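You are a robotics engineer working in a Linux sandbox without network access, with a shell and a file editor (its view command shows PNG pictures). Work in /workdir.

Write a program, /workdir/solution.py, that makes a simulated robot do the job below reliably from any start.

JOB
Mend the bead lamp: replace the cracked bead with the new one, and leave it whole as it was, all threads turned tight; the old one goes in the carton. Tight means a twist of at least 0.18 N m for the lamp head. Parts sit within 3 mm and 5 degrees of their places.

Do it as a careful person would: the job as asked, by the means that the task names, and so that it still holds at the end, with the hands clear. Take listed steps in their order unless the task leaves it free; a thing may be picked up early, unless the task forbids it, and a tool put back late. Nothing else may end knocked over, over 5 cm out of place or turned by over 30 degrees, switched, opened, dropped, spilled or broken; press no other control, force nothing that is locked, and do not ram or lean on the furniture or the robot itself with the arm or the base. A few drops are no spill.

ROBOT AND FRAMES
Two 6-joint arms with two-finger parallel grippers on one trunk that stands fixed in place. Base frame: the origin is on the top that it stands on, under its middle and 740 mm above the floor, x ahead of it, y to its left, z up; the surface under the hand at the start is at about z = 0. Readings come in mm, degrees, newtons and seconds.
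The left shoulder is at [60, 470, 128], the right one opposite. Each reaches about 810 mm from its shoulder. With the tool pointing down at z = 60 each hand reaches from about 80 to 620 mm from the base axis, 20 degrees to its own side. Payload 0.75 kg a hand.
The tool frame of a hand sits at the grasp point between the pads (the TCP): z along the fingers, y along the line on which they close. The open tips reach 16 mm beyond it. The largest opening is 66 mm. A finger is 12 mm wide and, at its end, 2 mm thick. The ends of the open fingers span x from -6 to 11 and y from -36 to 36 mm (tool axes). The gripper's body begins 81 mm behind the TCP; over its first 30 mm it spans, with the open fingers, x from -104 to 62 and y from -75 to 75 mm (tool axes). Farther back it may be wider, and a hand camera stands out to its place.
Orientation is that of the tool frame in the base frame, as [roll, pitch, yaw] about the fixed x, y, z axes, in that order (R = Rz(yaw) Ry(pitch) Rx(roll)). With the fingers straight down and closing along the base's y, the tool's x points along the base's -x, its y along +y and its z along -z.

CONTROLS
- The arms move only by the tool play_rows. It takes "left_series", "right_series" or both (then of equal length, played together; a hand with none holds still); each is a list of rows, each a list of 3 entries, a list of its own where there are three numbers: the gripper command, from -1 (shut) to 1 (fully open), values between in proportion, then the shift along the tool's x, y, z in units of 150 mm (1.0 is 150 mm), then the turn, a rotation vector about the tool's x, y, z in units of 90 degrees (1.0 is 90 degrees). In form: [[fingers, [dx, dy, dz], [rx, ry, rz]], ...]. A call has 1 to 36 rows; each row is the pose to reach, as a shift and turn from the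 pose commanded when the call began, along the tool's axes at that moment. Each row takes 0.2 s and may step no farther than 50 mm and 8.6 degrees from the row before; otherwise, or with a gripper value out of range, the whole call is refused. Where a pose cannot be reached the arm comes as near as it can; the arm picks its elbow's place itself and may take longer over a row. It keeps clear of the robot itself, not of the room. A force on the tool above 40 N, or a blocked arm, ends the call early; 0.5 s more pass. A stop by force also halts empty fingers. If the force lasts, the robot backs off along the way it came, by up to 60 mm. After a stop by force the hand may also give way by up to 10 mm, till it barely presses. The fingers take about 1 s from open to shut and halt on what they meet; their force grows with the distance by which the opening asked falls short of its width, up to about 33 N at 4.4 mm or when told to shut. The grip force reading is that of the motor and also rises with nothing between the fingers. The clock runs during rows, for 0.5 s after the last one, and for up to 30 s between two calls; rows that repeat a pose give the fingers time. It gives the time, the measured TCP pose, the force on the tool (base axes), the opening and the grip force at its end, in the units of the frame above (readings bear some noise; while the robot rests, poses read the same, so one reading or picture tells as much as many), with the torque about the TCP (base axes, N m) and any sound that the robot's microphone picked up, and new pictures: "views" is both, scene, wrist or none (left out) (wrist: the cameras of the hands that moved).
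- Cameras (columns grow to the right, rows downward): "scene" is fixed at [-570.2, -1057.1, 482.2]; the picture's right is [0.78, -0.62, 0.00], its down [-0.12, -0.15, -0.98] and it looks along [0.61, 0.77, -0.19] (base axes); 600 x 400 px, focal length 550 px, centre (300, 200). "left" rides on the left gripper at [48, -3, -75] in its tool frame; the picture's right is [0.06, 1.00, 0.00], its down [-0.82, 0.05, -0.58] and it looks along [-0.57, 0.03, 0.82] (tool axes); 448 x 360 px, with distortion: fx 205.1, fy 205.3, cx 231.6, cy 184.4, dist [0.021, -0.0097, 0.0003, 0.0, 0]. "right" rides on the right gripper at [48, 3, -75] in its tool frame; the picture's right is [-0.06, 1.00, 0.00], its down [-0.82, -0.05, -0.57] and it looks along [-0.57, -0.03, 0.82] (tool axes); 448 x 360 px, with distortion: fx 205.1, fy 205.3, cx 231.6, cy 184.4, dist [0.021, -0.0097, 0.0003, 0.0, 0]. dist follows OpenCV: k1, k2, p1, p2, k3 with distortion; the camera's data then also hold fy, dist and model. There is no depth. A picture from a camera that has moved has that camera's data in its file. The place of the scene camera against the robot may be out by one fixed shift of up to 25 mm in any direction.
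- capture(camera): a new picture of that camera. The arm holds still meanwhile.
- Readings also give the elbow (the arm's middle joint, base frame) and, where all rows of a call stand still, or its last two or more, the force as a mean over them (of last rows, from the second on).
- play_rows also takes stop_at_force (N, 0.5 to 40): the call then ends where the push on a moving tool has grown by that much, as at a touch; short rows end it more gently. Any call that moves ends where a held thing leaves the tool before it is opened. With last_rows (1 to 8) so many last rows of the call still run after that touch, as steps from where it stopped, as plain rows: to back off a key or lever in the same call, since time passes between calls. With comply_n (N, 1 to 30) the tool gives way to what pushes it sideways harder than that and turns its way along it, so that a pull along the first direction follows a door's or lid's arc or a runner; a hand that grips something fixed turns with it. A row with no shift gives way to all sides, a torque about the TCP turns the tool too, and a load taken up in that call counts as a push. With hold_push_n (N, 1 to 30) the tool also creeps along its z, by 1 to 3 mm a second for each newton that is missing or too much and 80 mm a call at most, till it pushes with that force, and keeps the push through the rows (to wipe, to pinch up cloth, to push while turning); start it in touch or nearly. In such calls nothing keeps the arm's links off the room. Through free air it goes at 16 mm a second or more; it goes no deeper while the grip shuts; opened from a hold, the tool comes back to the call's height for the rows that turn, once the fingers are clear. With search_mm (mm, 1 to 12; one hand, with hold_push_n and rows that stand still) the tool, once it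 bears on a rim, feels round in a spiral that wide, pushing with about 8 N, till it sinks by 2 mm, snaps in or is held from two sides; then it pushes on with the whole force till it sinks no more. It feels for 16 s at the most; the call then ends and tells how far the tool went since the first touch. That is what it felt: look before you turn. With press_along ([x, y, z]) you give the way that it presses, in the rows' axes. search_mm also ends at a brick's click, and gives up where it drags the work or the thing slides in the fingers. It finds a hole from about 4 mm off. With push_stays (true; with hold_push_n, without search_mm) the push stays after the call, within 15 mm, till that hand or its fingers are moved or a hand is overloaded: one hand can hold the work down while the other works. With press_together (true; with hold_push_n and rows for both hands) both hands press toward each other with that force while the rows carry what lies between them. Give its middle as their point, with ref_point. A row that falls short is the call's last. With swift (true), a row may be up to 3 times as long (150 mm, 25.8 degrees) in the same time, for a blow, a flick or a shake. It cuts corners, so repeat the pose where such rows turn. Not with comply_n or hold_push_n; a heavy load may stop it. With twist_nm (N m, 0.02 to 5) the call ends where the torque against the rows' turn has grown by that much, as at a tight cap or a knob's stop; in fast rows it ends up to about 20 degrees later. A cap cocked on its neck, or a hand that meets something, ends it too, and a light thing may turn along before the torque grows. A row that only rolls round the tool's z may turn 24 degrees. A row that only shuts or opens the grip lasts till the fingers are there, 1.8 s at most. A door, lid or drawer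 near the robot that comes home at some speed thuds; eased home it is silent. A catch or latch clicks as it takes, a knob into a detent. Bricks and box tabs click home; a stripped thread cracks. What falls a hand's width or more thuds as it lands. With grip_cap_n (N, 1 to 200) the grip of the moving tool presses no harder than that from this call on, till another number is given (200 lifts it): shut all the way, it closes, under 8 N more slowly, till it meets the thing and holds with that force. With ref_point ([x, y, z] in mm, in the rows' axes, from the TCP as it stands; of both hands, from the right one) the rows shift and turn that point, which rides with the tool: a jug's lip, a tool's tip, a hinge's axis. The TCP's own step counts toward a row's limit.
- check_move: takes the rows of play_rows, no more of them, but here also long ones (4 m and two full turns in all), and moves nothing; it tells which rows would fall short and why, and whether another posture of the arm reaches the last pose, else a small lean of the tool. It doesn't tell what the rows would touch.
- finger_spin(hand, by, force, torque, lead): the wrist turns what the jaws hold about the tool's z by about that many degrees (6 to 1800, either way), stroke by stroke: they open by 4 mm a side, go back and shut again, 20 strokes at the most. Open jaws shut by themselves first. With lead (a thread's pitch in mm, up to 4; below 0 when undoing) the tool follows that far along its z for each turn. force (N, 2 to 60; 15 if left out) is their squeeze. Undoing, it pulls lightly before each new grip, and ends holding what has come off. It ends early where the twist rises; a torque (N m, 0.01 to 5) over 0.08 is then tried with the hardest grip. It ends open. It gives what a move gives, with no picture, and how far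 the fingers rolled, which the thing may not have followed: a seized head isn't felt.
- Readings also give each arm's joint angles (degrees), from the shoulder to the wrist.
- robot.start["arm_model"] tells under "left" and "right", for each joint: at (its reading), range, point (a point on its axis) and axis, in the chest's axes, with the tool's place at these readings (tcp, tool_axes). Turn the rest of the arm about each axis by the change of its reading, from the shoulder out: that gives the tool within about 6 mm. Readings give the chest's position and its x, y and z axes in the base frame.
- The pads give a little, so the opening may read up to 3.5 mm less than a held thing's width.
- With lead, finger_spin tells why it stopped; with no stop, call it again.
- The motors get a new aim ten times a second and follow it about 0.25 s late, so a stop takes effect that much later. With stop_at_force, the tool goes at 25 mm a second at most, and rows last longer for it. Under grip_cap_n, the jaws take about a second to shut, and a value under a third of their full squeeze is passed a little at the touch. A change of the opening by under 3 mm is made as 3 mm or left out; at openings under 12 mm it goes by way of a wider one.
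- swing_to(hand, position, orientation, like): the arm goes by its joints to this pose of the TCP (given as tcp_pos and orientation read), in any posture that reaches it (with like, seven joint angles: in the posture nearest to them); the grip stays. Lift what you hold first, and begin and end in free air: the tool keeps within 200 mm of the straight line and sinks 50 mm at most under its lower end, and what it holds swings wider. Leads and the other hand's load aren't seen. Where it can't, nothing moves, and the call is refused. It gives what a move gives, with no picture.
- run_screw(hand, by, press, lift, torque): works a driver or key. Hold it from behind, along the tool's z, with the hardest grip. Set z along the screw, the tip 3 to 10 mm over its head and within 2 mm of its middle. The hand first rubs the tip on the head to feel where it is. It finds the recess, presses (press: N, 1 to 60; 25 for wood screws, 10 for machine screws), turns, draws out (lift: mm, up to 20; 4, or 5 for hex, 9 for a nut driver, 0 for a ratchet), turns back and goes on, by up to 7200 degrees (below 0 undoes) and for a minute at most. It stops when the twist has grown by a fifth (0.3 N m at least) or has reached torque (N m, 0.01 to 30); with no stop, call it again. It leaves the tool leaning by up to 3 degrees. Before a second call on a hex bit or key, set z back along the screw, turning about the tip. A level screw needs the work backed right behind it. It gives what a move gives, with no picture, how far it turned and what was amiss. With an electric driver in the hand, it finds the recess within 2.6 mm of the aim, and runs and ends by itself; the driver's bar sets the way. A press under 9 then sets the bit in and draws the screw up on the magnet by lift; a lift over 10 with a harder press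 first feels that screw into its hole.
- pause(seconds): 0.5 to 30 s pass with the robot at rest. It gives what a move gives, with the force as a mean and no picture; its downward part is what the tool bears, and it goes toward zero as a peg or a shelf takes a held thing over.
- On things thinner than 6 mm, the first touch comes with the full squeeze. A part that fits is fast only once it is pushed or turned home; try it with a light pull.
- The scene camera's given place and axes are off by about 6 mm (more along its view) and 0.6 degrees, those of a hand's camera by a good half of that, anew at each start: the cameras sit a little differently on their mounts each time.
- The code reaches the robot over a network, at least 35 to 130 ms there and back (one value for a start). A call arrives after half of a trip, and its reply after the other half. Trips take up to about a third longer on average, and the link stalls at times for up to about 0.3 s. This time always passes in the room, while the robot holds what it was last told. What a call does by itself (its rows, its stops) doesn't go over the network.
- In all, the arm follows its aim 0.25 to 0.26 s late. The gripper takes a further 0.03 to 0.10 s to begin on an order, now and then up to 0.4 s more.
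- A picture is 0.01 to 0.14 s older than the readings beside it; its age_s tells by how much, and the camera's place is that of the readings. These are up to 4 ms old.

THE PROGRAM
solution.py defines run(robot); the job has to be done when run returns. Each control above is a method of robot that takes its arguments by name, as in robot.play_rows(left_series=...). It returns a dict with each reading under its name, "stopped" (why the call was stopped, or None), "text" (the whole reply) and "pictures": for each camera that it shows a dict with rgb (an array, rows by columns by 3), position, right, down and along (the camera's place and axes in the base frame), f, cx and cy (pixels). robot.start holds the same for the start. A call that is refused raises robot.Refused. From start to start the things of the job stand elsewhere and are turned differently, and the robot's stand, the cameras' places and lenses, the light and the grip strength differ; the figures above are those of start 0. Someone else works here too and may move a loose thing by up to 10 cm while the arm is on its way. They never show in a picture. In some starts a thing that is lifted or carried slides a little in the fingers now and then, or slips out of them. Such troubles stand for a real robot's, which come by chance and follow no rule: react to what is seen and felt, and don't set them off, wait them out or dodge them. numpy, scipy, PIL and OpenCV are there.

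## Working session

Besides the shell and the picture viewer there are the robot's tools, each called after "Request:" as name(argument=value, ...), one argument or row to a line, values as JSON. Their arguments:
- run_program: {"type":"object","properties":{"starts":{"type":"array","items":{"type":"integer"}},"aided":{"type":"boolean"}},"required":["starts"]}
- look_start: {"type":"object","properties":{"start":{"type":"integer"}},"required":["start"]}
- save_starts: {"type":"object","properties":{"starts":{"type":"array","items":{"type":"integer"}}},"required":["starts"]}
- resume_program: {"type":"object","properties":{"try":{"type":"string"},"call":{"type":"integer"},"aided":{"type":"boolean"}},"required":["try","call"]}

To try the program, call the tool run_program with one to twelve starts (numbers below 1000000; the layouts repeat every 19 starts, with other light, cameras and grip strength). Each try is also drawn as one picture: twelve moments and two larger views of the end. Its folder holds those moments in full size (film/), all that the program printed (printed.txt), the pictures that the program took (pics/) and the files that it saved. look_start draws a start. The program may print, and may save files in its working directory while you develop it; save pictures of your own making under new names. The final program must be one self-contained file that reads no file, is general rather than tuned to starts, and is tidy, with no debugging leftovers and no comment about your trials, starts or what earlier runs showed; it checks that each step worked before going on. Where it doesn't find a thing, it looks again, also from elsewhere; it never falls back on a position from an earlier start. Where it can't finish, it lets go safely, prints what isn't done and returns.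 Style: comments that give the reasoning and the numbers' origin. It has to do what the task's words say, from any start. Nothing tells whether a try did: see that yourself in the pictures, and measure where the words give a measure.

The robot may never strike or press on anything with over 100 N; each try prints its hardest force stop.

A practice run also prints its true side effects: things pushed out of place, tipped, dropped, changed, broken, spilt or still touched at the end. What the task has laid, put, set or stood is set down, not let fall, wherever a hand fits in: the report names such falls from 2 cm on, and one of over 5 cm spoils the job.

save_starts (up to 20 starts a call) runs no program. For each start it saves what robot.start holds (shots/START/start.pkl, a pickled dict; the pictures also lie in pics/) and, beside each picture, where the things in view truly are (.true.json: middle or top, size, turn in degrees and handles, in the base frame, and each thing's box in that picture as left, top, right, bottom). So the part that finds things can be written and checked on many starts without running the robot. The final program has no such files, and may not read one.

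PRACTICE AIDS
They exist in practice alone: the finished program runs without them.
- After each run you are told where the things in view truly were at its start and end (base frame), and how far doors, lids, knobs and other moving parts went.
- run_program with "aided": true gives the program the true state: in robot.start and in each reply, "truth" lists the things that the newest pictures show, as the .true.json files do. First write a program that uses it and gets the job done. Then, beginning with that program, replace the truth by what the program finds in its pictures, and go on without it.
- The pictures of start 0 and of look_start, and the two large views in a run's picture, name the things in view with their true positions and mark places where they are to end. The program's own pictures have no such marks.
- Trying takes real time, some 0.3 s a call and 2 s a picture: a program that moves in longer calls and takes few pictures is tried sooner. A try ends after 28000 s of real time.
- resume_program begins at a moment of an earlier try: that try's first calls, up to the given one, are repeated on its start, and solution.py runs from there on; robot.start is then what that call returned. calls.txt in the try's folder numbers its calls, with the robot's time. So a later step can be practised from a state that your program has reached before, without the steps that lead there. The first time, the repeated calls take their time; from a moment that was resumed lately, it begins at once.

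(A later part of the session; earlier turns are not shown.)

```bash
cd /workdir && cat src/70_hand.py src/80_finder.py
```

```text
# ---------------------------------------------------------------------------
# Moving the hand among the things
# ---------------------------------------------------------------------------

def lattice(x, y, z):
    """Points over the faces of a box, 25 mm apart at most."""
    axes = [np.linspace(low, high, 2 + int((high - low) // 25)) for low, high in (x, y, z)]
    points = np.stack(np.meshgrid(*axes), -1).reshape(-1, 3)
    return points[np.any((points == points.min(0)) | (points == points.max(0)), axis=1)]


class Hand:
    """The left hand, what it holds, and its ways round the things in the scene."""

    PAD = 2.0  # the pads' middle lies this far along the tool's x
    PALM = 74.0  # a rod between the fingers is felt to meet the gripper this far behind the TCP
    # Body, camera, motor housing and wrist, in tool axes, from the robot's data.
    BODY = np.vstack([lattice((-30, 30), (-75, 75), (-115, -81)), lattice((30, 62), (-22, 22), (-100, -68)),
                      lattice((-104, -30), (-38, 38), (-135, -88)), lattice((-40, 40), (-40, 40), (-230, -135))])

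    def __init__(self, arm, eye, scene):
        self.arm, self.eye, self.scene = arm, eye, scene
        self.held = None
        self.hold = np.eye(4)  # pose of the held part in the tool's frame
        self.lost = None  # a part that slipped out, and its pose just then

    # ----- keeping clear -----

    def finger_points(self, width):
        """Corners of the tapering fingers, every 12 mm from their tips."""
        z = np.arange(16.5, -70, -12)
        broad, thick = np.interp(-z, [-16.5, 20, 55], [5, 15, 27]), np.interp(-z, [-16.5, 20, 55], [2, 12, 24])
        return np.vstack([np.c_[self.PAD + x * broad, side * (width / 2 + y * thick), z]
                          for x in (-1, 1) for y in (0, 1) for side in (-1, 1)])

    def clearance(self, q, ignore=(), table=0.0, load=True):
        """Least gap between the scene and the hand, its load and the forearm, for each posture.

        The gap to the table counts as if it were wider by `table`.
        """
        tools, _, pivots = self.arm.chain(q)
        points = [self.BODY, self.finger_points(self.arm.OPENING)]
        if self.held and load:
            points.append(apply(self.hold, self.held.points[::5]))
        points = np.vstack(points) @ np.swapaxes(tools[:, :3, :3], 1, 2) + tools[:, None, :3, 3]
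        forearm = pivots[:, 4, None] + np.linspace(0, 0.6, 5)[:, None] * (pivots[:, 2] - pivots[:, 4])[:, None]
        return np.min([self.scene.distance(points, ignore).min(1), points[..., 2].min(1) + table,
                       self.scene.distance(forearm, ignore).min(1) - 45], axis=0)

    def feasible(self, goals, margin, **options):
        """Which tool poses are within reach and this far clear, and how awkward each posture is."""
        q, usable = self.arm.solve(goals)
        if usable.any():
            usable[usable] = self.clearance(q[usable], **options) > margin
        # A turned forearm and a nearly straight wrist both make the hand less exact.
        awkward = np.abs(q[:, 3]) + 2 * np.maximum(0, 45 * DEG - q[:, 4]) + 0.1 * np.abs(q[:, 5])
        return usable, awkward

    def detour(self, frame, height, reach):
        """A tool pose lifted to at least this height and drawn in to at most this reach."""
        out = (frame[:3, 3] - self.scene.base) * [1, 1, 0]
        return pose(max(0, height - frame[2, 3]) * UP - max(0, norm(out) - reach) * unit(out)) @ frame

    def route(self, goal):
        """The shortest of some joint-space ways to a tool pose that keeps clear; None if none does."""
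        arm = self.arm
        end, reached = arm.solve([goal])
        if not reached[0]:
            return None
        ways = []
        for height in (0, 130, 200, 260, 300, 350):
            for reach in (1000, 230):
                # Up from the start, across (drawn in, if need be), and down to the goal.
                first, ok = arm.solve([self.detour(arm.pose, height, r) for r in (1000, reach)], arm.q)
                last, fine = arm.solve([self.detour(goal, height, r) for r in (reach, 1000)], end[0])
                corners = [arm.q, *first[ok], *last[fine], end[0]]
                legs = [np.linspace(a, b, 3 + int(np.abs(b - a).max() / (3 * DEG)))
                        for a, b in zip(corners, corners[1:]) if np.abs(b - a).max() > 0.2 * DEG]
                if not legs:
                    return []
                places = arm.chain(np.vstack(legs))[0][:, :3, 3]
                run = np.r_[0, np.cumsum(norm(np.diff(places, axis=0), axis=1))]
                ways.append((run[-1] + 40 * len(legs), legs, run))
        ends = np.minimum(self.clearance(np.array([arm.q, end[0]])), 8) - 3
        for _, legs, run in sorted(ways, key=lambda way: way[0]):
            # 25 mm to spare on the way, tapering to what there is at its ends.
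            needed = np.minimum(25, np.minimum(ends[0] + 0.25 * run, ends[1] + 0.25 * (run[-1] - run)))
            if np.all(self.clearance(np.vstack(legs)) > needed):
                return legs
        return None

    def travel(self, *goals):
        """Go to the first of these tool poses to which there is a clear way."""
        for goal in goals:
            legs = self.route(goal)
            if legs is not None:
                for leg in legs:
                    if not self.arm.follow(self.arm.paced(leg)):
                        self.arm.still(3)
                        self.check_hold()
                        raise Trouble("the arm was stopped on its way")
                self.check_hold()
                return goal
        raise Trouble("the hand has no clear way to where it has to go")

    def slide(self, goal, guard=None):
        """Straight to a tool pose, slowly and ready to stop if a guard force is given."""
        finished = self.arm.straight(goal, **({} if guard is None else {"stop_at_force": guard}))
        if not finished:
            self.arm.still(2)
        self.check_hold()
        return finished

    def withdraw(self, distance):
        """Back out along the fingers, or upwards where the arm cannot go that way."""
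        tool = self.arm.pose
        inward = unit((self.scene.base - tool[:3, 3]) * [1, 1, 0])
        for way in (-tool[:3, 2], UP, UP + inward):
            goal = pose(distance * unit(way)) @ tool
            if self.arm.line(goal) is not None:
                self.slide(goal)
                return

    def push_down(self, force, **options):
        self.arm.still(5, hold_push_n=force, press_along=(-self.arm.pose[2, :3]).tolist(), **options)
        self.check_hold()

    def feel_for_hole(self, radius):
        """The held part bears on a rim: circle round till it sinks. Its chamfers take only 1 mm."""
        self.push_down(5, search_mm=radius)

    def press(self, lowest):
        """Creep down till something bears the hand with 3 N, or it is below this height; tells which."""
        for _ in range(5):
            before = self.arm.pose
            self.push_down(3)
            if self.arm.pose[2, 3] < lowest:
                return False
            if before[2, 3] - self.arm.pose[2, 3] < 0.7:
                break
        return True

    # ----- looking -----

    def vantages(self, point, distance, aims=None, rolls=(0, 30, -30, 60, -60, 90, -90), leans=(0, 15, -15, 30, 45)):
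        """Tool poses from which a point shows at this distance, clear of the fingers and their load.

        An aim is the point's place in the picture, in focal lengths from its centre.
        """
        if aims is None:
            across = {None: 0.0, SHADE: 0.85}.get(self.held, 0.58)
            aims = [(across, -0.4), (-across, -0.4)] if across else [(0, -0.35)]
        outward = bearing(point - self.scene.base)
        goals, costs = [], []
        for aim in aims:
            seen = apply(self.eye.mount, distance * unit(np.r_[aim, 1]))
            for roll in rolls:
                for lean in leans:
                    axes = hand_axes(outward + roll * DEG, lean * DEG)
                    goals.append(pose(point - axes @ seen, axes))
                    costs.append(abs(lean) * 2 * DEG + norm(goals[-1][:3, 3] - self.arm.pose[:3, 3]) / 1000)
        usable, awkward = self.feasible(goals, 25)
        return [goals[k] for k in np.argsort(awkward + costs) if usable[k]]

    def look_at(self, point, distance, **options):
        for factor in (1, 1.3, 1.7):
            goals = self.vantages(point, factor * distance, **options)
            if goals:
                self.travel(*goals[:4])
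                return self.eye.look()
        raise Trouble("there is nowhere to look from")

    # ----- holding -----

    @property
    def load_pose(self):
        return self.arm.pose @ self.hold

    def cover(self, view):
        return [(self.held.pieces, view.tool @ self.hold)] if self.held else []

    def check_hold(self):
        if self.held and self.arm.width < self.held.width - 12:
            self.lost, self.held = (self.held, self.load_pose), None
            raise Trouble("the %s slipped out of the fingers" % self.lost[0].name)

    def measure_hold(self):
        """See how the part sits in the fingers now, as it may have slid; gives the view."""
        view = self.eye.look()
        best = sight_part(view, self.held, view.tool @ self.hold, (3, 3, 4 * DEG))
        for tilt in (0, 20, -20, 45, -45) if best.match < 0.7 else ():
            guess = view.tool @ pose(self.hold[:3, 3], rot([0, tilt * DEG, 0]) @ self.hold[:3, :3])
            best = best_of([best, sight_part(view, self.held, guess, (8, 8, 12 * DEG))])
        if best.match < 0.4:
            self.arm.still(3)
            self.check_hold()
            raise Trouble("the %s cannot be made out in the fingers" % self.held.name)
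        self.hold = inverse(view.tool) @ best.pose
        if self.held.reversible and self.hold[2, 2] > 0:
            self.hold = self.hold @ pose(rotation=rot([np.pi, 0, 0]))
        return view

    @property
    def hold_tilt(self):
        return angle_between(-self.hold[:3, 2], UP)

    def grip_pose(self, part, frame, axes):
        """The tool pose with these axes that has a part between the pads."""
        offset = np.array([self.PAD * (part is not HEAD), 0, part.grip])  # the head is turned about the tool's z
        return pose(frame[:3, 3] - axes @ offset, axes)

    def carrying(self, position, axes=None):
        """The tool pose that puts the held part upright at a position, by the least turn from these axes."""
        axes = self.arm.pose[:3, :3] if axes is None else axes
        axes = swing(axes @ self.hold[:3, 2], UP) @ axes
        return pose(position - axes @ self.hold[:3, 3], axes)

    def shut_on(self, part, frame):
        """Close the fingers on a part at this pose; tells whether they have it."""
        self.arm.set_opening(0)
        if abs(self.arm.width - part.width) > 8:
            self.let_go()
            return False
        self.held, self.hold = part, inverse(self.arm.pose) @ frame
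        return True

    def let_go(self, opening=Arm.OPENING):
        self.held = None
        self.arm.set_opening(opening)


# ---------------------------------------------------------------------------
# Finding things
# ---------------------------------------------------------------------------

class Finder:
    """Looks for the lamp, the parts and the carton, and keeps the scene up to date."""

    def __init__(self, hand):
        self.hand, self.arm, self.eye, self.scene = hand, hand.arm, hand.eye, hand.scene

    def stations(self, wide=False):
        """Tool poses over everything on the table; the wide ring shows its far parts too."""
        rings = [(190, 350, 0, (75, 25, -25, -75)), (330, 330, 15, (-100, -70, -40, -5, 30, 65, 100))]
        return [pose(self.scene.base + reach * towards(angle * DEG) + height * UP, hand_axes(angle * DEG, lean * DEG))
                for reach, height, lean, angles in rings[:1 + wide] for angle in angles]

    def search(self, near, distances):
        """Views of where a thing was last, and then of the whole table, the nearest parts first."""
        stations = self.stations(wide=True)
        if near is not None:
            for distance in distances:
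                yield self.hand.look_at(near, distance)
            stations.sort(key=lambda station: norm(apply(station, np.array([-60, 0, 340])) - near))
        for station in stations:
            if self.hand.route(station) is not None:
                self.hand.travel(station)
                yield self.eye.look()

    def survey(self):
        """Look round, calibrate on the lamp, and find the leaflet, the new bead and the carton."""
        views = []
        for station in self.stations():
            self.hand.travel(station)
            views.append(self.eye.look())
        tips_seen = any(self.eye.see_fingertips(view) for view in views[::-1])
        for view in views:
            view.place()
        sighting = best_of(filter(None, (self.spot_lamp(view) for view in views)))
        if sighting is None:
            self.find_lamp()
        else:
            self.scene.lamp = pose(sighting.pose[:3, 3] * [1, 1, 0])
        views += self.calibrate()
        if not tips_seen:
            any(self.eye.see_fingertips(view) for view in views[::-1])
        more = self.search(None, ())
        while True:
            for view in views:
                view.place()
                self.scene.note_bare_table(view)
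            self.scene.see_leaflet(views)
            self.scene.see_carton(views)
            if NEW_BEAD not in self.scene.loose:
                sighting = best_of(filter(None, (self.spot(view, NEW_BEAD) for view in views)))
                if sighting:
                    self.scene.loose[NEW_BEAD] = sighting.pose
            missing = [name for name, thing in (("new bead", self.scene.loose.get(NEW_BEAD)),
                                                ("carton", self.scene.carton)) if thing is None]
            view = next(more, None) if missing or self.scene.leaflet is None else None
            if view is None:
                break
            views.append(view)
        if missing:
            raise Trouble("the %s was not found" % " or the ".join(missing))

    def calibrate(self):
        """Look at the lamp with the hand rolled, leaned and off to the side; gives the views.

        Rolling tells the wrist's errors from the camera's, leaning gives the hand's length, and
        the views from the side give its roll.
        """
        top = max(piece.high for piece in lamp_pieces(self.scene.stack))
        self.eye.new_stand(self.scene.lamp[:3, 3] * [1, 1, 0])
        views = []

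        def learn(view):
            view.place()
            sighting = self.spot_lamp(view)
            if sighting and sighting.match > 0.72:
                self.eye.learn(sighting, len(self.eye.stands) - 1)
                self.scene.lamp = pose(self.eye.stands[-1])
                views.append(view)

        for aim, roll, lean in (((0, -0.2), 0, 0), ((0, -0.2), 120, 0), ((0.55, -0.25), 0, 0), ((0, -0.2), 0, 25),
                                ((-0.55, -0.25), 0, 0), ((0, -0.2), -120, 0)):
            point = raised(self.scene.lamp, top - 50)[:3, 3]
            goals = [goal for distance in (190, 220, 170) for goal in self.hand.vantages(
                point, distance, aims=[aim], rolls=[roll], leans=[lean, lean + 12])]
            if goals and self.hand.route(goals[0]) is not None:
                self.hand.travel(goals[0])
                learn(self.eye.look())
        if len(views) < 3:
            raise Trouble("the lamp could not be seen well enough to calibrate on")
        return views

    # ----- the lamp -----

    def spot_lamp(self, view):
        """The lamp in one view: where it was last, or else anywhere. None if it isn't seen."""
        pieces, cover = lamp_pieces(self.scene.stack), self.hand.cover(view)
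        sightings = []
        if self.scene.lamp is not None:
            tilt = (1 if len(self.eye.records) > 4 else 4) * DEG  # before calibration, as the readings' error
            sightings.append(Sighting(view, pieces, pose(self.scene.lamp[:3, 3] * [1, 1, 0]), (5, 3, tilt), cover))
        if not sightings or sightings[0].match < 0.72:
            # The shade hides all that is under it; without it any wide piece may be the one in sight.
            for piece in [piece for piece in pieces if piece.radius > (80 if SHADE in self.scene.stack else 22)]:
                sightings += [Sighting(view, pieces, guess, (15, 15, 4 * DEG), cover)
                              for guess in blob_guesses(view, piece, 0)]
        return best_of(sighting for sighting in sightings if sighting.match > 0.6 and sighting.count > 50)

    def track_lamp(self, view):
        """Update the lamp's place from one view; gives how far off it was, or infinity if unseen."""
        sighting = self.spot_lamp(view)
        if sighting is None:
            return np.inf
        # The rod's top is what has to be met, so the lamp is placed by that.
        before, self.scene.lamp = self.scene.lamp, pose(apply(sighting.pose, ROD_TOP * UP) - ROD_TOP * UP)
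        return 0.0 if before is None else norm((self.scene.lamp - before)[:2, 3])

    def find_lamp(self):
        near = None if self.scene.lamp is None else raised(self.scene.lamp, 100)[:3, 3]
        for view in self.search(near, (400,)):
            if self.track_lamp(view) < np.inf:
                return
        raise Trouble("the lamp was not found")

    def seated(self, view, part, lift=0.0):
        """The sighting of a part on its own near its seat on the lamp; None if it isn't there."""
        for doubt in (3, 8):
            sighting = Sighting(view, part.pieces, raised(self.scene.seat(part), lift), (doubt, 4, 2 * DEG))
            if sighting.match > 0.5 and sighting.count > 40:
                return sighting
        return None

    # ----- loose parts -----

    def plausible(self, sighting, part, known):
        """Whether a sighting is of this part lying about, and not of a drawing or of its twin."""
        place, view = sighting.pose[:3, 3], sighting.view
        bottom = place[2] - part.resting_height(sighting.pose)
        around = view.pixels(place * [1, 1, 0] + [105 * towards(angle) for angle in np.arange(0, 2 * np.pi, 0.2)])
        strayed = known is not None and norm(place - known[:3, 3]) > 40
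        if part.pieces is BEAD_PIECES and strayed and view.depth(place) < 200 and cracked(sighting) != (part is OLD_BEAD):
            return False
        return (sighting.match > 0.55 and sighting.count > 15 and -15 < bottom < 45  # the lamp's foot is 30 high
                and view.shows(apply(sighting.pose, part.points)).mean() > 0.6
                and view.lookup(view.colour("table"), around).mean() > 0.15
                and self.scene.vacant(place, part) > 5 and norm(place - self.scene.base) < 850)

    def spot(self, view, part, known=None):
        """A loose part in one view: as it was last, else upright anywhere, else fallen over. None if unseen."""
        cues = [piece for piece in part.pieces if piece.radius > part.radius / 3]
        upright = [guess for piece in cues for guess in blob_guesses(view, piece, part.half + 4)
                   if self.scene.vacant(guess[:3, 3], part) > -25]
        fallen = [pose(guess[:3, 3], rot(tilt * DEG * towards(turn * DEG))) for guess in upright for tilt in part.tilts
                  for turn in range(0, 180 if part.reversible and tilt == 90 else 360, 30)]
        best = None
        for guesses in ([known] if known is not None else [], upright, fallen):
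            rough = [Sighting(view, part.pieces, guess, (10, 10, 8 * DEG)) for guess in guesses]
            fine = [sight_part(view, part, sighting.pose, (4, 4, 10 * DEG))
                    for sighting in sorted(rough, key=lambda sighting: -sighting.match)[:6] if sighting.match > 0.25]
            best = best_of([sighting for sighting in fine if self.plausible(sighting, part, known)] + [best] * bool(best))
            if best and best.match > 0.85:
                break
        return best

    def track(self, view, part):
        """Update a loose part's pose from one view; tells whether it is still about where it was."""
        before = self.scene.loose[part]
        sighting = sight_part(view, part, before, (4, 4, 6 * DEG))
        there = sighting.match > 0.5 and sighting.count > 30 and norm((sighting.pose - before)[:3, 3]) < 14
        if there:
            self.scene.loose[part] = sighting.pose
        return there

    def find(self, part):
        """Find a loose part, and take its pose from close by."""
        close = 130 + 1.3 * part.radius
        known = self.scene.loose.pop(part, None)
        for view in self.search(None if known is None else known[:3, 3], (close, 340)):
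            sighting = self.spot(view, part, known)
            if sighting and not (view.depth(sighting.pose[:3, 3]) < 1.35 * close and sighting.match > 0.7):
                sighting = self.spot(self.hand.look_at(sighting.pose[:3, 3], close), part, known)
            if sighting:
                self.scene.loose[part] = sighting.pose
                return
        raise Trouble("the %s was not found" % part.name)

    def find_carton(self):
        for view in self.search(raised(self.scene.carton, 14)[:3, 3], (330, 450)):
            if self.scene.see_carton([view], self.hand.cover(view)):
                return
        raise Trouble("the carton was not found")
```

```bash
cd /workdir && sed -n 1,270p src/85_job.py
```

```text
# ---------------------------------------------------------------------------
# The job
# ---------------------------------------------------------------------------

class Job:
    """Takes the lamp apart down to the cracked bead and builds it up again with the new one.

    The left hand does it all. Each step is chosen from the state of the scene, so after a slip
    or a miss the job goes on from wherever the parts then are.
    """

    WHOLE = [NEW_BEAD, DISC, SPINDLE, HEAD, SHADE]
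    GUARD = 14.0  # N; above what the joints' friction adds to the force reading on a straight way
    THREAD, TURNS = 4.5, 1120 * DEG  # the head rises 4.5 mm on its thread, in a little over three turns
    LIFT = 60.0  # takes a part's underside over the tallest loose one beside it
    PEG = 7.5  # the shade sinks this far from the top of the head's peg to its seat
    STROKE = 160 * DEG  # the wrist rolls this far to either side; its range is 175 degrees
    PUSH = 10.0  # N on the head while it is turned, so that the foot neither rocks nor turns along
    TIGHT = 0.28  # N m; half as much again as the 0.18 that is asked for

    def __init__(self, robot):
        self.robot = robot
        self.arm = Arm(robot, "left")
        self.eye = Eye(robot, self.arm)
        self.scene = Scene(self.arm)
        self.hand = Hand(self.arm, self.eye, self.scene)
        self.finder = Finder(self.hand)
        self.surveyed = self.recalibrated = self.discarded = self.checked = False
        self.head = "as found"  # then "loose", then "tight"
        self.turned = 0.0  # how far the head has been screwed on

    # ----- loose parts -----

    def standoff(self, part, frame, axes):
        """How far back from its grip the hand has to be for the fingertips to pass over a part."""
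        return Wedge.high - part.grip + 14 + np.max(-part.points @ frame[:3, :3].T @ axes[:, 2])

    def grips(self, part, any_way):
        """Hand axes that can grip a loose part; those that come nearest along its hole first."""
        frame = self.scene.loose[part]
        hole, outward = frame[:3, 2], bearing(frame[:3, 3] - self.scene.base)
        headings = list(outward + np.arange(-165, 166, 15) * DEG)
        if abs(hole[2]) > np.cos(20 * DEG):
            hole = np.sign(hole[2]) * UP
        else:
            headings += [bearing(hole), bearing(-hole)]
        options, costs = [], []
        for heading in headings:
            for lean in (0, 15, -15, 30, -30, 38, -38, 45, -45, 52):
                axes = hand_axes(heading, lean * DEG)
                # The pads must meet the part's waist; a bead is round up to 61 degrees from it.
                askew = abs(axes[:, 1] @ hole)
                tilt = angle_between(axes[:, 2], -hole)
                tilt = min(tilt, np.pi - tilt) if part.reversible else tilt
                if askew < (0.7 if part.pieces is BEAD_PIECES else 0.2):
                    options.append(axes)
                    costs.append(2 * askew + (abs(lean) * DEG if any_way else 4 * max(tilt, abs(lean) * DEG)))
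        goals = np.array([self.hand.grip_pose(part, frame, axes) for axes in options])
        usable, awkward = self.hand.feasible(goals, 2, ignore=[part], table=3)
        roomy = self.hand.feasible(goals, 12, ignore=[part], table=15)[0]
        backs = [goal @ pose(-self.standoff(part, frame, goal[:3, :3]) * UP) for goal in goals]
        usable &= self.hand.feasible(backs, 4)[0] & self.arm.solve([raised(goal, self.LIFT) for goal in goals])[1]
        return [options[k] for k in np.argsort(costs + awkward + 0.7 * ~roomy) if usable[k]]

    def pick_up(self, part, any_way):
        """Grip a loose part and lift it; tells whether that worked."""
        hand, loose = self.hand, self.scene.loose
        backs = [hand.grip_pose(part, loose[part], axes) @ pose(-self.standoff(part, loose[part], axes) * UP)
                 for axes in self.grips(part, any_way)[:6]]
        back = hand.travel(*backs)
        # Someone may have moved it meanwhile: look before going in, and again before shutting.
        if not self.finder.track(self.eye.look(), part):
            return False
        axes = back[:3, :3]
        arrived = hand.slide(hand.grip_pose(part, loose[part], axes), self.GUARD)
        if arrived and self.finder.track(self.eye.look(), part):
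            self.arm.settle(hand.grip_pose(part, loose[part], axes), 1.8)
            if hand.shut_on(part, loose[part]):
                del loose[part]
                hand.slide(raised(self.arm.pose, self.LIFT))
                hand.measure_hold()
                return True
        hand.withdraw(norm((back - self.arm.pose)[:3, 3]))
        return False

    def fetch(self, part, any_way=False):
        """Get a loose part into the hand, its hole along the fingers unless any way will do."""
        for _ in range(8):
            if self.hand.held is part and (any_way or self.hand.hold_tilt < 9 * DEG):
                return
            if self.hand.held:
                self.park()  # which stands it up, or lays it so that it can be stood up next
            if self.scene.covered(part):
                self.fetch(SHADE, any_way=True)
                self.park()
            self.finder.find(part)
            self.pick_up(part, any_way)
        raise Trouble("the %s could not be taken up the right way" % part.name)

    def resting(self, spot, axes):
        """The tool pose with these axes at which the held part rests on a spot."""
        hand = self.hand
        return pose(spot + hand.held.resting_height(axes @ hand.hold[:3, :3]) * UP - axes @ hand.hold[:3, 3], axes)

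    def placings(self, spot, options, costs):
        goals = np.array([self.resting(spot, axes) for axes in options])
        usable, awkward = self.hand.feasible(goals, 8, table=10, load=False)
        usable &= self.hand.feasible([raised(goal, 35) for goal in goals], 8)[0]
        usable &= self.arm.solve(goals @ pose(-55 * UP))[1]
        return [options[k] for k in np.argsort(costs + awkward) if usable[k]]

    def set_down(self, spot, options):
        """Lower the held part till the spot bears it, then let go; False if it is borne too early."""
        hand, part = self.hand, self.hand.held
        above = hand.travel(*[raised(self.resting(spot, axes), 35) for axes in options[:4]])
        hand.measure_hold()
        axes = above[:3, :3]
        if angle_between(axes @ hand.hold[:3, 2], UP) < 10 * DEG and hand.hold_tilt < 10 * DEG:
            axes = hand.carrying(spot, axes)[:3, :3]
        goal = self.resting(spot, axes)
        hand.slide(raised(goal, 4), self.GUARD)
        if not hand.press(goal[2, 3] - 12) or self.arm.pose[2, 3] > goal[2, 3] + 7:
            hand.slide(above)
            return False
        self.scene.loose[part] = frame = hand.load_pose
        hand.let_go()
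        hand.withdraw(self.standoff(part, frame, axes))
        if not self.finder.track(self.eye.look(), part):
            self.finder.find(part)
        return True

    def park(self):
        """Put the held part on a free spot: upright, or lying if the hand cannot lean that far."""
        hand, misses = self.hand, 0
        spots = self.scene.free_spots(hand.held, self.arm.pose[:3, 3])
        for spot in spots[::1 + len(spots) // 200]:
            # A part that lies along the way round the shoulder is the easiest to stand up.
            across = np.cross(UP, unit(spot - self.scene.base))
            holes = [UP] if hand.hold_tilt < 57 * DEG else [across, -across]
            options = [rot(turn * DEG * hole) @ swing(hand.hold[:3, 2], hole) for hole in holes
                       for turn in range(0, 360, 10)]
            options = self.placings(spot, options, [3 * angle_between(axes[:, 2], -UP) for axes in options])
            if options:
                if self.set_down(spot, options):
                    return
                self.scene.rule_out(spot, 50)
                break
        raise Trouble("there was no free spot for the %s" % hand.held.name)

    def discard(self):
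        """Put the cracked bead in the carton, leaning the hand as far as the reach needs."""
        scene = self.scene
        if not (OLD_BEAD in scene.loose and scene.in_carton(scene.loose[OLD_BEAD][:3, 3])):
            self.fetch(OLD_BEAD, any_way=True)
            self.finder.find_carton()
            spot = raised(scene.carton, scene.CARTON_FLOOR)[:3, 3]
            ways = [(roll, lean) for roll in (0, 25, -25, 180) for lean in range(-40, 51, 5)]
            options = [hand_axes(bearing(spot - scene.base) + roll * DEG, lean * DEG) for roll, lean in ways]
            if not self.set_down(spot, self.placings(spot, options, [abs(lean) * 2 * DEG for _, lean in ways])):
                raise Trouble("the cracked bead did not come down on the carton's floor")
        self.finder.find_carton()
        self.discarded = scene.in_carton(scene.loose[OLD_BEAD][:3, 3])

    # ----- parts on the lamp -----

    def lamp_axes(self, rolls=(0, 30, -30, 60, -60, 90, -90)):
        outward = bearing(self.scene.lamp[:3, 3] - self.scene.base)
        return [hand_axes(outward + roll * DEG) for roll in rolls]

    def over_lamp(self, frame):
        """A tool pose lifted till the fingertips, and what they hold, are 14 mm over the lamp."""
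        top = max(piece.high for piece in lamp_pieces(self.scene.stack))
        below = self.hand.held.half + self.hand.hold[2, 3] if self.hand.held else 0
        return raised(frame, top + 14 + max(below, Wedge.high) - frame[2, 3])

    def straddle(self, part, options):
        """Bring the open fingers down round the lamp's top part; gives that part's pose."""
        hand, scene = self.hand, self.scene
        for _ in range(4):
            grips = [hand.grip_pose(part, scene.seat(part), axes) for axes in options()]
            grips = [grip for grip, usable in zip(grips, hand.feasible(grips, 8, ignore=["lamp"])[0]) if usable]
            above = hand.travel(*map(self.over_lamp, grips))
            moved = self.finder.track_lamp(self.eye.look())
            if moved == np.inf:
                self.finder.find_lamp()
            if moved > 12:
                continue
            grip = hand.grip_pose(part, scene.seat(part), above[:3, :3])
            self.arm.settle(self.over_lamp(grip), 2.5)
            hand.slide(grip, self.GUARD)
            frame = self.centre_on(part, above[:3, :3]) if self.arm.pose[2, 3] < grip[2, 3] + 8 else None
            if frame is not None:
                return frame
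            hand.slide(self.over_lamp(self.arm.pose))
        raise Trouble("the fingers could not be brought round the %s" % part.name)

    def centre_on(self, part, axes):
        """Centre the open fingers on the part between them, so that shutting won't push the lamp."""
        sighting = self.finder.seated(self.eye.look(), part)
        if sighting is None:
            return None
        frame = pose(sighting.pose[:3, 3])
        self.scene.lamp[:2, 3] = frame[:2, 3]
        self.arm.settle(self.hand.grip_pose(part, frame, axes), 1.3)
        return frame

    def lift_off(self):
        """Draw the held part straight up off the lamp."""
        goal = self.over_lamp(self.arm.pose)
        if not any(self.hand.slide(goal, self.GUARD) for _ in range(3)):
            raise Trouble("the %s sticks on the lamp" % self.hand.held.name)

    def take_off(self, part):
        if part is HEAD and self.head != "loose":
            self.unscrew()
        else:
            if not self.hand.shut_on(part, self.straddle(part, self.lamp_axes)):
                raise Trouble("the fingers did not get hold of the %s" % part.name)
            self.scene.stack.pop()
        self.lift_off()
        self.hand.measure_hold()

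    def aim_at_rod(self):
        """Hold the part beside the rod's top, where one picture shows both; gives the hand's axes."""
        hand, scene = self.hand, self.scene
        for _ in range(4):
            level = raised(scene.lamp, ROD_TOP + 14 + hand.held.half)[:3, 3]
            beside = hand.travel(*[hand.carrying(level - 38 * axes[:, 0], axes) for axes in self.lamp_axes()])
            moved = self.finder.track_lamp(hand.measure_hold())
            if moved == np.inf:
                self.finder.find_lamp()
            if moved < 8 and angle_between(hand.load_pose[:3, 2], UP) < 4 * DEG:
                return beside[:3, :3]
        raise Trouble("the %s could not be lined up with the rod" % hand.held.name)

    def enter(self):
        """Get the rod's top into the held part's hole."""
        hand, half = self.hand, self.hand.held.half
        for radius in (3, 4, 5):
            axes = self.aim_at_rod()
            rim = hand.carrying(raised(self.scene.lamp, ROD_TOP + half)[:3, 3], axes)
            hand.slide(raised(rim, 14))
            hand.slide(raised(rim, 7))
            self.arm.settle(raised(rim, 7), 0.8)
            hand.press(rim[2, 3] - 10)
            if self.arm.pose[2, 3] > rim[2, 3] - 4:
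                hand.feel_for_hole(radius)
            if self.arm.pose[2, 3] < rim[2, 3] - 4:
                return rim
            hand.slide(raised(rim, 14))
        raise Trouble("the rod did not go into the %s" % hand.held.name)

    def thread(self):
        """Carry the held part down the rod to its seat and leave it there."""
        hand, part = self.hand, self.hand.held
        rim = self.enter()
        seat = max(rim[2, 3] - (ROD_TOP + part.half - part.seat), self.scene.lamp[2, 3] + ROD_TOP - hand.PALM)
        if part is not HEAD:
            goal = pose([*self.arm.pose[:2, 3], seat + 4], rim[:3, :3])
            if self.arm.pose[2, 3] > goal[2, 3] + 4:
                any(hand.slide(goal, self.GUARD) for _ in range(3))
            hand.press(seat - 10)
            if abs(self.arm.pose[2, 3] - seat) > 6:
                self.lift_off()
                raise Trouble("the %s did not come down on its seat" % part.name)
        self.leave_on_lamp()

    def leave_on_lamp(self):
```

```bash
cd /workdir && sed -n 270,510p src/85_job.py; cat src/90_run.py; cat dev/build.sh; ls dev; cat dev/lib.py dev/ed.py dev/tr.sh dev/trb.sh
```

```text
    def leave_on_lamp(self):
        part = self.hand.held
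        self.scene.lamp[:2, 3] = self.hand.load_pose[:2, 3]
        self.hand.let_go()
        self.scene.stack.append(part)
        self.hand.slide(self.over_lamp(self.arm.pose))
        if not self.sits(part):
            self.scene.stack.pop()
            self.hand.lost = (part, self.scene.seat(part))
            raise Trouble("the %s is not seen on its seat" % part.name)

    def sits(self, part):
        """Whether the lamp's top part is seen in its place (the loose head: on its thread's start)."""
        view = self.eye.look()
        self.finder.track_lamp(view)
        lift = self.THREAD * (part is HEAD and self.head == "loose")
        sighting = self.finder.seated(view, part, lift)
        return sighting is not None and norm((sighting.pose - raised(self.scene.seat(part), lift))[:3, 3] / [5, 5, 8]) < 1

    def hover(self):
        """Bring the empty hand over the lamp, from where its top shows best."""
        self.hand.travel(*[self.over_lamp(pose(self.scene.lamp[:3, 3], axes)) for axes in self.lamp_axes()])

    def crown(self):
        """Set the shade's socket on the head's peg, which the shade hides from the camera."""
        hand, scene = self.hand, self.scene
        if hand.held is not SHADE:
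            self.hover()
            if self.finder.track_lamp(self.eye.look()) > 12:
                self.finder.find_lamp()
                raise Trouble("the lamp is not where it was")
        self.fetch(SHADE)
        # A look from afar tells whether the lamp was moved meanwhile; if not, the close one holds.
        known = scene.lamp
        self.finder.find_lamp()
        if norm((scene.lamp - known)[:2, 3]) < 7:
            scene.lamp = known
        seat = scene.seat(SHADE)[:3, 3]
        above = hand.travel(*[self.over_lamp(hand.carrying(seat, axes)) for axes in self.lamp_axes()])
        hand.measure_hold()
        goal = hand.carrying(seat, above[:3, :3])
        if hand.slide(raised(goal, self.PEG + 9), self.GUARD):
            self.arm.settle(raised(goal, self.PEG + 7), 0.8)
            if hand.press(goal[2, 3] - 8) and self.arm.pose[2, 3] > goal[2, 3] + self.PEG / 2:
                hand.feel_for_hole(4)
        if abs(self.arm.pose[2, 3] - goal[2, 3]) > self.PEG / 2 + 1:
            self.lift_off()
            raise Trouble("the shade did not come down on its seat")
        self.leave_on_lamp()

    # ----- the head's thread -----

    def roll(self, angle, step, **options):
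        """Roll the hand about its z (positive tightens), by rows of this step; gives how far it got."""
        count, before = int(np.ceil(abs(angle) / step)), self.arm.q[5]
        self.arm.play([(np.zeros(3), angle * (k + 1) / count * UP) for k in range(count)], **options)
        self.hand.check_hold()
        return before - self.arm.q[5]

    def turn_head(self, angle, step, **options):
        """Turn the held head while pushing on it, which also follows the thread; tells whether it resisted."""
        self.turned += self.roll(angle, step, hold_push_n=self.PUSH, **options)
        self.scene.lamp[:2, 3] = self.hand.load_pose[:2, 3]
        return "torque" in self.arm.stopped

    def grip_head(self, roll, first):
        """Grip the head, centred, with the wrist at one end of its stroke."""
        if first:
            frame = self.straddle(HEAD, lambda: self.lamp_axes([roll / DEG]))
        else:
            self.hand.let_go(56)
            self.roll(self.arm.q[5] - roll, 22 * DEG)
            frame = self.centre_on(HEAD, self.lamp_axes([roll / DEG])[0])
        if frame is None or not self.hand.shut_on(HEAD, frame):
            raise Trouble("the fingers did not get hold of the lamp head")

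    def unscrew(self):
        """Turn the head off its thread; ends holding it just over the thread."""
        hand, self.turned = self.hand, 0.0
        for stroke in range(8):
            self.grip_head(-self.STROKE, stroke == 0)
            self.turn_head(-2 * self.STROKE, 16 * DEG)
            if self.turned > -self.TURNS - 60 * DEG:
                continue
            # By the count it is off. A light pull tells: the head has to rise and the lamp to stay.
            start = self.arm.pose
            self.scene.stack.pop()
            hand.slide(raised(start, 20), 9)
            lamp = self.finder.spot_lamp(self.eye.look())
            rise = self.arm.pose[2, 3] - start[2, 3]
            if rise > 9 and lamp and lamp.pose[2, 3] - self.scene.lamp[2, 3] < rise / 2:
                self.head, self.turned = "loose", 0.0
                return
            self.scene.stack.append(HEAD)
            hand.press(start[2, 3] - 10)
        raise Trouble("the lamp head did not come off its thread")

    def tighten(self):
        """Run the head down its thread till it is snug, then slowly turn it tight."""
        snug = False
        for stroke in range(10):
            self.grip_head(self.STROKE, stroke == 0)
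            if not snug:
                # A stop takes effect 0.25 s late, in which time the twist about doubles.
                snug = self.turn_head(2 * self.STROKE, 10 * DEG, twist_nm=0.1)
            elif self.turn_head(72 * DEG, 2 * DEG, twist_nm=self.TIGHT):
                break
            else:
                snug = False
        else:
            raise Trouble("the lamp head did not come tight")
        if self.turned < self.TURNS - 360 * DEG:
            self.head = "stuck"
            raise Trouble("the lamp head binds before it is down")
        self.head = "tight"
        self.hand.let_go()
        self.hand.slide(self.over_lamp(self.arm.pose))

    # ----- the course of the job -----

    def clear_other_arm(self):
        """The right hand has no part in the job; it goes to its own side, over everything."""
        other = Arm(self.robot, "right")
        rest, reached = other.solve([pose(other.shoulder * [1, 1, 0] + [240, 0, 330], hand_axes(0))])
        if reached[0] and norm((other.chain(rest[0])[0] - other.pose)[:3, 3]) > 120:
            other.follow(other.paced(np.linspace(other.q, rest[0], 30)))

    def check(self):
        """A last look from the side, where the shade can be seen against the parts under it."""
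        hand, scene = self.hand, self.scene
        for goal in hand.vantages(raised(scene.lamp, 130)[:3, 3], 330, aims=[(0, 0.3)], leans=(10, 20))[:3]:
            hand.travel(goal)
            view = self.eye.look()
            body = Sighting(view, lamp_pieces(scene.stack[:-1]), scene.lamp, (5, 5, 1 * DEG),
                            [(SHADE.pieces, scene.seat(SHADE))])
            seat = body.pose @ pose(SHADE.seat * UP)
            shade = Sighting(view, SHADE.pieces, seat, (5, 5, 3 * DEG))
            if min(body.match, shade.match) > 0.5:
                # Distance from the camera is the least sure, so only the offset across the view counts.
                offset = norm(np.cross((shade.pose - seat)[:3, 3], unit((seat - view.camera)[:3, 3])))
                if offset > 4 or angle_between(shade.pose[:3, 2], seat[:3, 2]) > 4.5 * DEG:
                    self.take_off(SHADE)
                    raise Trouble("the shade did not sit square on the head")
                self.checked = True
                return
        raise Trouble("the finished lamp could not be made out")

    def step(self):
        """Do what comes next; tells whether anything was left to do."""
        hand, stack = self.hand, self.scene.stack
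        if not self.surveyed:
            self.finder.survey()
            self.surveyed = True
        elif OLD_BEAD in stack:
            if hand.held:
                self.park()
            elif SHADE not in stack and not self.recalibrated:
                self.finder.calibrate()  # the bare lamp shows far more than the shade did
                self.recalibrated = True
            else:
                self.take_off(stack[-1])
        elif not self.discarded:
            self.discard()
        elif HEAD in stack and self.head == "loose":
            self.tighten()
        elif HEAD in stack and self.head != "tight":
            self.take_off(HEAD)
        elif HEAD not in stack:
            self.fetch(self.WHOLE[len(stack)])
            self.thread()
        elif SHADE not in stack:
            self.crown()
        elif not self.checked:
            self.check()
        else:
            return False
        return True

    def recover(self, afresh):
        """After trouble: get the hand free, and find a part that has gone astray.

        afresh also puts down what is held, so that the next try begins with a new grip.
        """
        hand, scene = self.hand, self.scene
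        if hand.held in scene.stack or not hand.held:
            hand.let_go()
        if scene.lamp is not None and norm((self.arm.pose - scene.lamp)[:2, 3]) < 30:
            above = self.over_lamp(self.arm.pose)
            if above[2, 3] > self.arm.pose[2, 3]:
                any(hand.slide(above, self.GUARD) for _ in range(3))
        elif hand.clearance(self.arm.q[None])[0] < 25:
            hand.withdraw(50)
        if hand.lost:
            part, frame = hand.lost
            if part not in scene.stack and norm((frame - scene.lamp)[:2, 3]) < 30:
                scene.stack.append(part)
                self.hover()
                if not self.sits(part):
                    scene.stack.pop()
            if part not in scene.stack:
                scene.loose[part] = pose([*frame[:2, 3], part.half])
                self.finder.find(part)
            hand.lost = None
        if afresh and hand.held:
            self.park()

    def left_to_do(self):
        stack = self.scene.stack
        things = ["the %s is not on the lamp" % part.name for part in self.WHOLE if part not in stack]
        things += ["the cracked bead is not in the carton"] * (not self.discarded)
        things += ["the lamp head is not tight"] * (HEAD in stack and self.head == "loose")
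        return things or ["the last look at the lamp"] * (not self.checked)

    def run(self):
        self.clear_other_arm()
        troubles = []
        # Give up when there is no end of trouble, or the same keeps coming back.
        while len(troubles) < 15 and (not troubles or troubles.count(troubles[-1]) < 4):
            try:
                if troubles:
                    self.recover(afresh=troubles.count(troubles[-1]) > 1)
                while self.step():
                    pass
                break
            except (Trouble, self.robot.Refused) as trouble:
                print("Trouble:", trouble)
                troubles.append(str(trouble))
        try:
            if self.hand.held:
                self.park()
            self.hand.travel(*self.finder.stations()[1:])
        except (Trouble, self.robot.Refused) as trouble:
            print("Trouble:", trouble)
        things = self.left_to_do()
        print("Not done: " + "; ".join(things) if things else "The lamp is mended.")


def run(robot):
    Job(robot).run()
#!/bin/sh
# dev build: [run call] resumes with the state saved at that step of that run; $3 = extra python
cd /workdir; cat src/*.py dev/trace.py dev/harness.py > solution.py
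[ -n "$1" ] && echo "RESTORE = ('$1', $2)" >> solution.py
[ -n "$3" ] && echo "$3" >> solution.py
python3 -m py_compile solution.py
base0.py
build.sh
c1.py
e1.py
e2.py
e3.py
e4.py
e5.py
ed.py
fit0.py
harness.py
jumps.py
kin0.py
lib.py
mont.py
replay.py
tr.sh
trace.py
trb.sh
truth.py
vt.py
import pickle,glob,sys,os,time
for _f in sorted(glob.glob('/workdir/src/[1-8]*.py')): exec(compile(open(_f).read(),_f,'exec'))
np.set_printoptions(precision=2,suppress=True,linewidth=200)
def load(run):
    L=pickle.load(open(f'/workdir/runs/{run}/log.pkl','rb'))
    for n,k,r in L:
        for p in (r.get('pictures') or {}).values():
            if p['rgb'].ndim<3: p['rgb']=cv2.imdecode(p['rgb'],1)
    return L
class Fake:
    def __init__(s,start): s.start=start
def things(r):
    T=r['truth']; T=T['things'] if isinstance(T,dict) else T
    return {t['name']:t for t in T}
def grid(ims,cols):
    h=max(i.shape[0] for i in ims); w=max(i.shape[1] for i in ims); rows=(len(ims)+cols-1)//cols
    W=np.zeros((h*rows,w*cols,3),np.uint8)
    for k,i in enumerate(ims): W[(k//cols)*h:(k//cols)*h+i.shape[0],(k%cols)*w:(k%cols)*w+i.shape[1]]=i if i.ndim==3 else i[...,None]
    return W
def views(run,eye=None):
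    L=load(run); rb=Fake(L[0][2]); a=Arm(rb,'left'); eye=eye or Eye(rb,a); out=[]; a=eye.arm
    for n,k,r in L[1:]:
        if 'left_tcp_pos' in r: a.take_readings(r)
        p=(r.get('pictures') or {}).get('left')
        if p is not None:
            v=View(p,eye); v.truth=things(r) if r.get('truth') else {}; out.append(v)
    return eye,out
def overlay(v,sights=(),s=2,text='',fingers=False,pts=True):
    im=cv2.resize(np.ascontiguousarray((v.rgb[:,:,::-1]*255).astype(np.uint8)),None,fx=s,fy=s,interpolation=cv2.INTER_CUBIC)
    f=lambda uv:np.round(((uv+.5)*s-.5)*8).astype(np.int32)
    for S in sights:
        for pc in S.pieces: cv2.polylines(im,[f(np.clip(Outline(v,pc,S.pose).polygon,-3000,3000))],True,(255,0,255),1,cv2.LINE_AA,3)
        if pts:
            P,N,U,c=S.gather(2)
            for u in U: cv2.circle(im,tuple(int(x) for x in f(u)),8,(255,255,0),-1,cv2.LINE_AA,3)
    if fingers:
        for c in cv2.findContours(v.fingers,0,1)[0]: cv2.polylines(im,[f(c[:,0].astype(float))],True,(0,255,255),1,cv2.LINE_AA,3)
    cv2.putText(im,text,(4,14),0,.5,(0,0,0),3); cv2.putText(im,text,(4,14),0,.5,(255,255,255),1)
    return im
RUNS=lambda p:sorted(os.path.basename(f) for f in glob.glob(f'/workdir/runs/{p}_*'))
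def polydist(poly,U):
    d=np.roll(poly,-1,0)-poly; n=d[:,::-1]*[1,-1]/(norm(d,axis=1)[:,None]+1e-9)
    return ((U[:,None]-poly[None])*n[None]).sum(2).max(1)
def shape_opt(build,x0,items,sig,rounds=4,doubt=(2,3,2*DEG),prior5=None):
    "items: list of [view, pose, key]; build(x,key,view)->pieces"
    x=np.array(x0,float); x0=x.copy(); sig=np.array(sig,float)
    for it in range(rounds):
        Hs=np.diag(sig**-2.); g=(x-x0)/sig**2; R=[];Ms=[]
        for item in items:
            v,T,key=item[:3]; P=build(x,key,v); S=Sighting(v,P,T,doubt if len(item)<4 else item[3]); Ms.append(S.match)
            if S.match<.25: continue
            item[1]=S.pose; pts,N,U,c=S.gather(3 if it==0 else 2); _,Jp=S.misfit(pts,N,U)
            D=lambda P:np.stack([polydist(Outline(v,p,S.pose).polygon,U) for p in P])
            D0=D(P); own=np.abs(D0).argmin(0); ii=np.arange(len(U)); r=D0[own,ii]
            Js=np.stack([(D(build(x+np.eye(len(x))[k]*.2,key,v))[own,ii]-r)/.2 for k in range(len(x))],1)
            w=1/(1+(r/(1 if it<2 else .5))**2)**2; J=np.c_[Js,-Jp]; H=J.T@(J*w[:,None]); b=J.T@(w*r); n=len(x)
            H[n:,n:]+=np.diag(np.array(doubt if len(item)<4 else item[3])[[0,0,1,2,2]]**-2.)*(prior5 or .01)
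            K=H[:n,n:]@np.linalg.inv(H[n:,n:]); Hs+=H[:n,:n]-K@H[n:,:n]; g+=b[:n]-K@b[n:]; R.append(r)
        x-=np.linalg.solve(Hs,g); R=np.concatenate(R); print(it,'med|r| %.3f'%np.median(np.abs(R)),'match %.3f'%np.mean(Ms),x)
    print('sd',np.sqrt(np.diag(np.linalg.inv(Hs))))
    return x

import io,zlib
_PARTS = {p.name: p for p in (OLD_BEAD, NEW_BEAD, DISC, SPINDLE, HEAD, SHADE)}
TN={'new bead': 'bead', 'cracked bead': 'cracked bead', 'disc': 'pink disc', 'spindle': 'blue spindle', 'lamp head': 'lamp head', 'shade': 'dome shade'}
class _U(pickle.Unpickler):
    def persistent_load(s, n): return _PARTS[n]
def restore(job,blob):
    for n, d in _U(io.BytesIO(zlib.decompress(blob))).load().items(): (job if n == 'job' else getattr(job, n)).__dict__.update(d)
def looks(run,only=None):
    "yields (call, job in its state then, view, truth)"
    L=load(run); S=pickle.load(open(f'/workdir/runs/{run}/states.pkl','rb')); job=Job(Fake(L[0][2]))
    for k in S:
        if isinstance(k,tuple) and (only is None or k[1] in only):
            restore(job,S[k]); r=L[k[1]][2]
            yield k[1],job,View(r['pictures']['left'],job.eye),(things(r) if r.get('truth') else {})
def job_at(run,n):
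    L=load(run); job=Job(Fake(L[0][2])); restore(job,pickle.load(open(f'/workdir/runs/{run}/states.pkl','rb'))[n]); return job
def sub(f,a,b):
    f='/workdir/src/'+f; s=open(f).read(); assert s.count(a)==1,(f,a,s.count(a)); open(f,'w').write(s.replace(a,b))
def between(f,a,b,new):
    f='/workdir/src/'+f; s=open(f).read(); i=s.index(a); j=s.index(b,i); open(f,'w').write(s[:i]+new+s[j:])
#!/bin/bash
# tr.sh RUN a b : condensed trace
grep -v "spot_lamp\|spot \.\|calibrate" /workdir/runs/$1/trace.txt | sed 's/travel .* -> \(.*\) q/travel \1 q/; s/, /,/g; s/  */ /g; s/\.0\([],]\)/\1/g; s/-> None //; s/the commanded pose now.*//' | awk -v a=$2 -v b=$3 '{n=substr($1,2)+0; if(n>=a&&n<=b)print}' | cut -c1-${4:-170}
#!/bin/bash
# trb.sh RUN [before] [after] [max]: the trace round each trouble
sed 's/travel .* -> \(.*\) q/travel \1 q/; s/, /,/g; s/  */ /g; s/\.0\([],]\)/\1/g; s/-> None //; s/the commanded pose now.*//' /workdir/runs/$1/trace.txt | grep -v "calibrate \|settle" | grep -m${4:-1} -B${2:-12} -A${3:-6} ">> recover" | cut -c1-190
```

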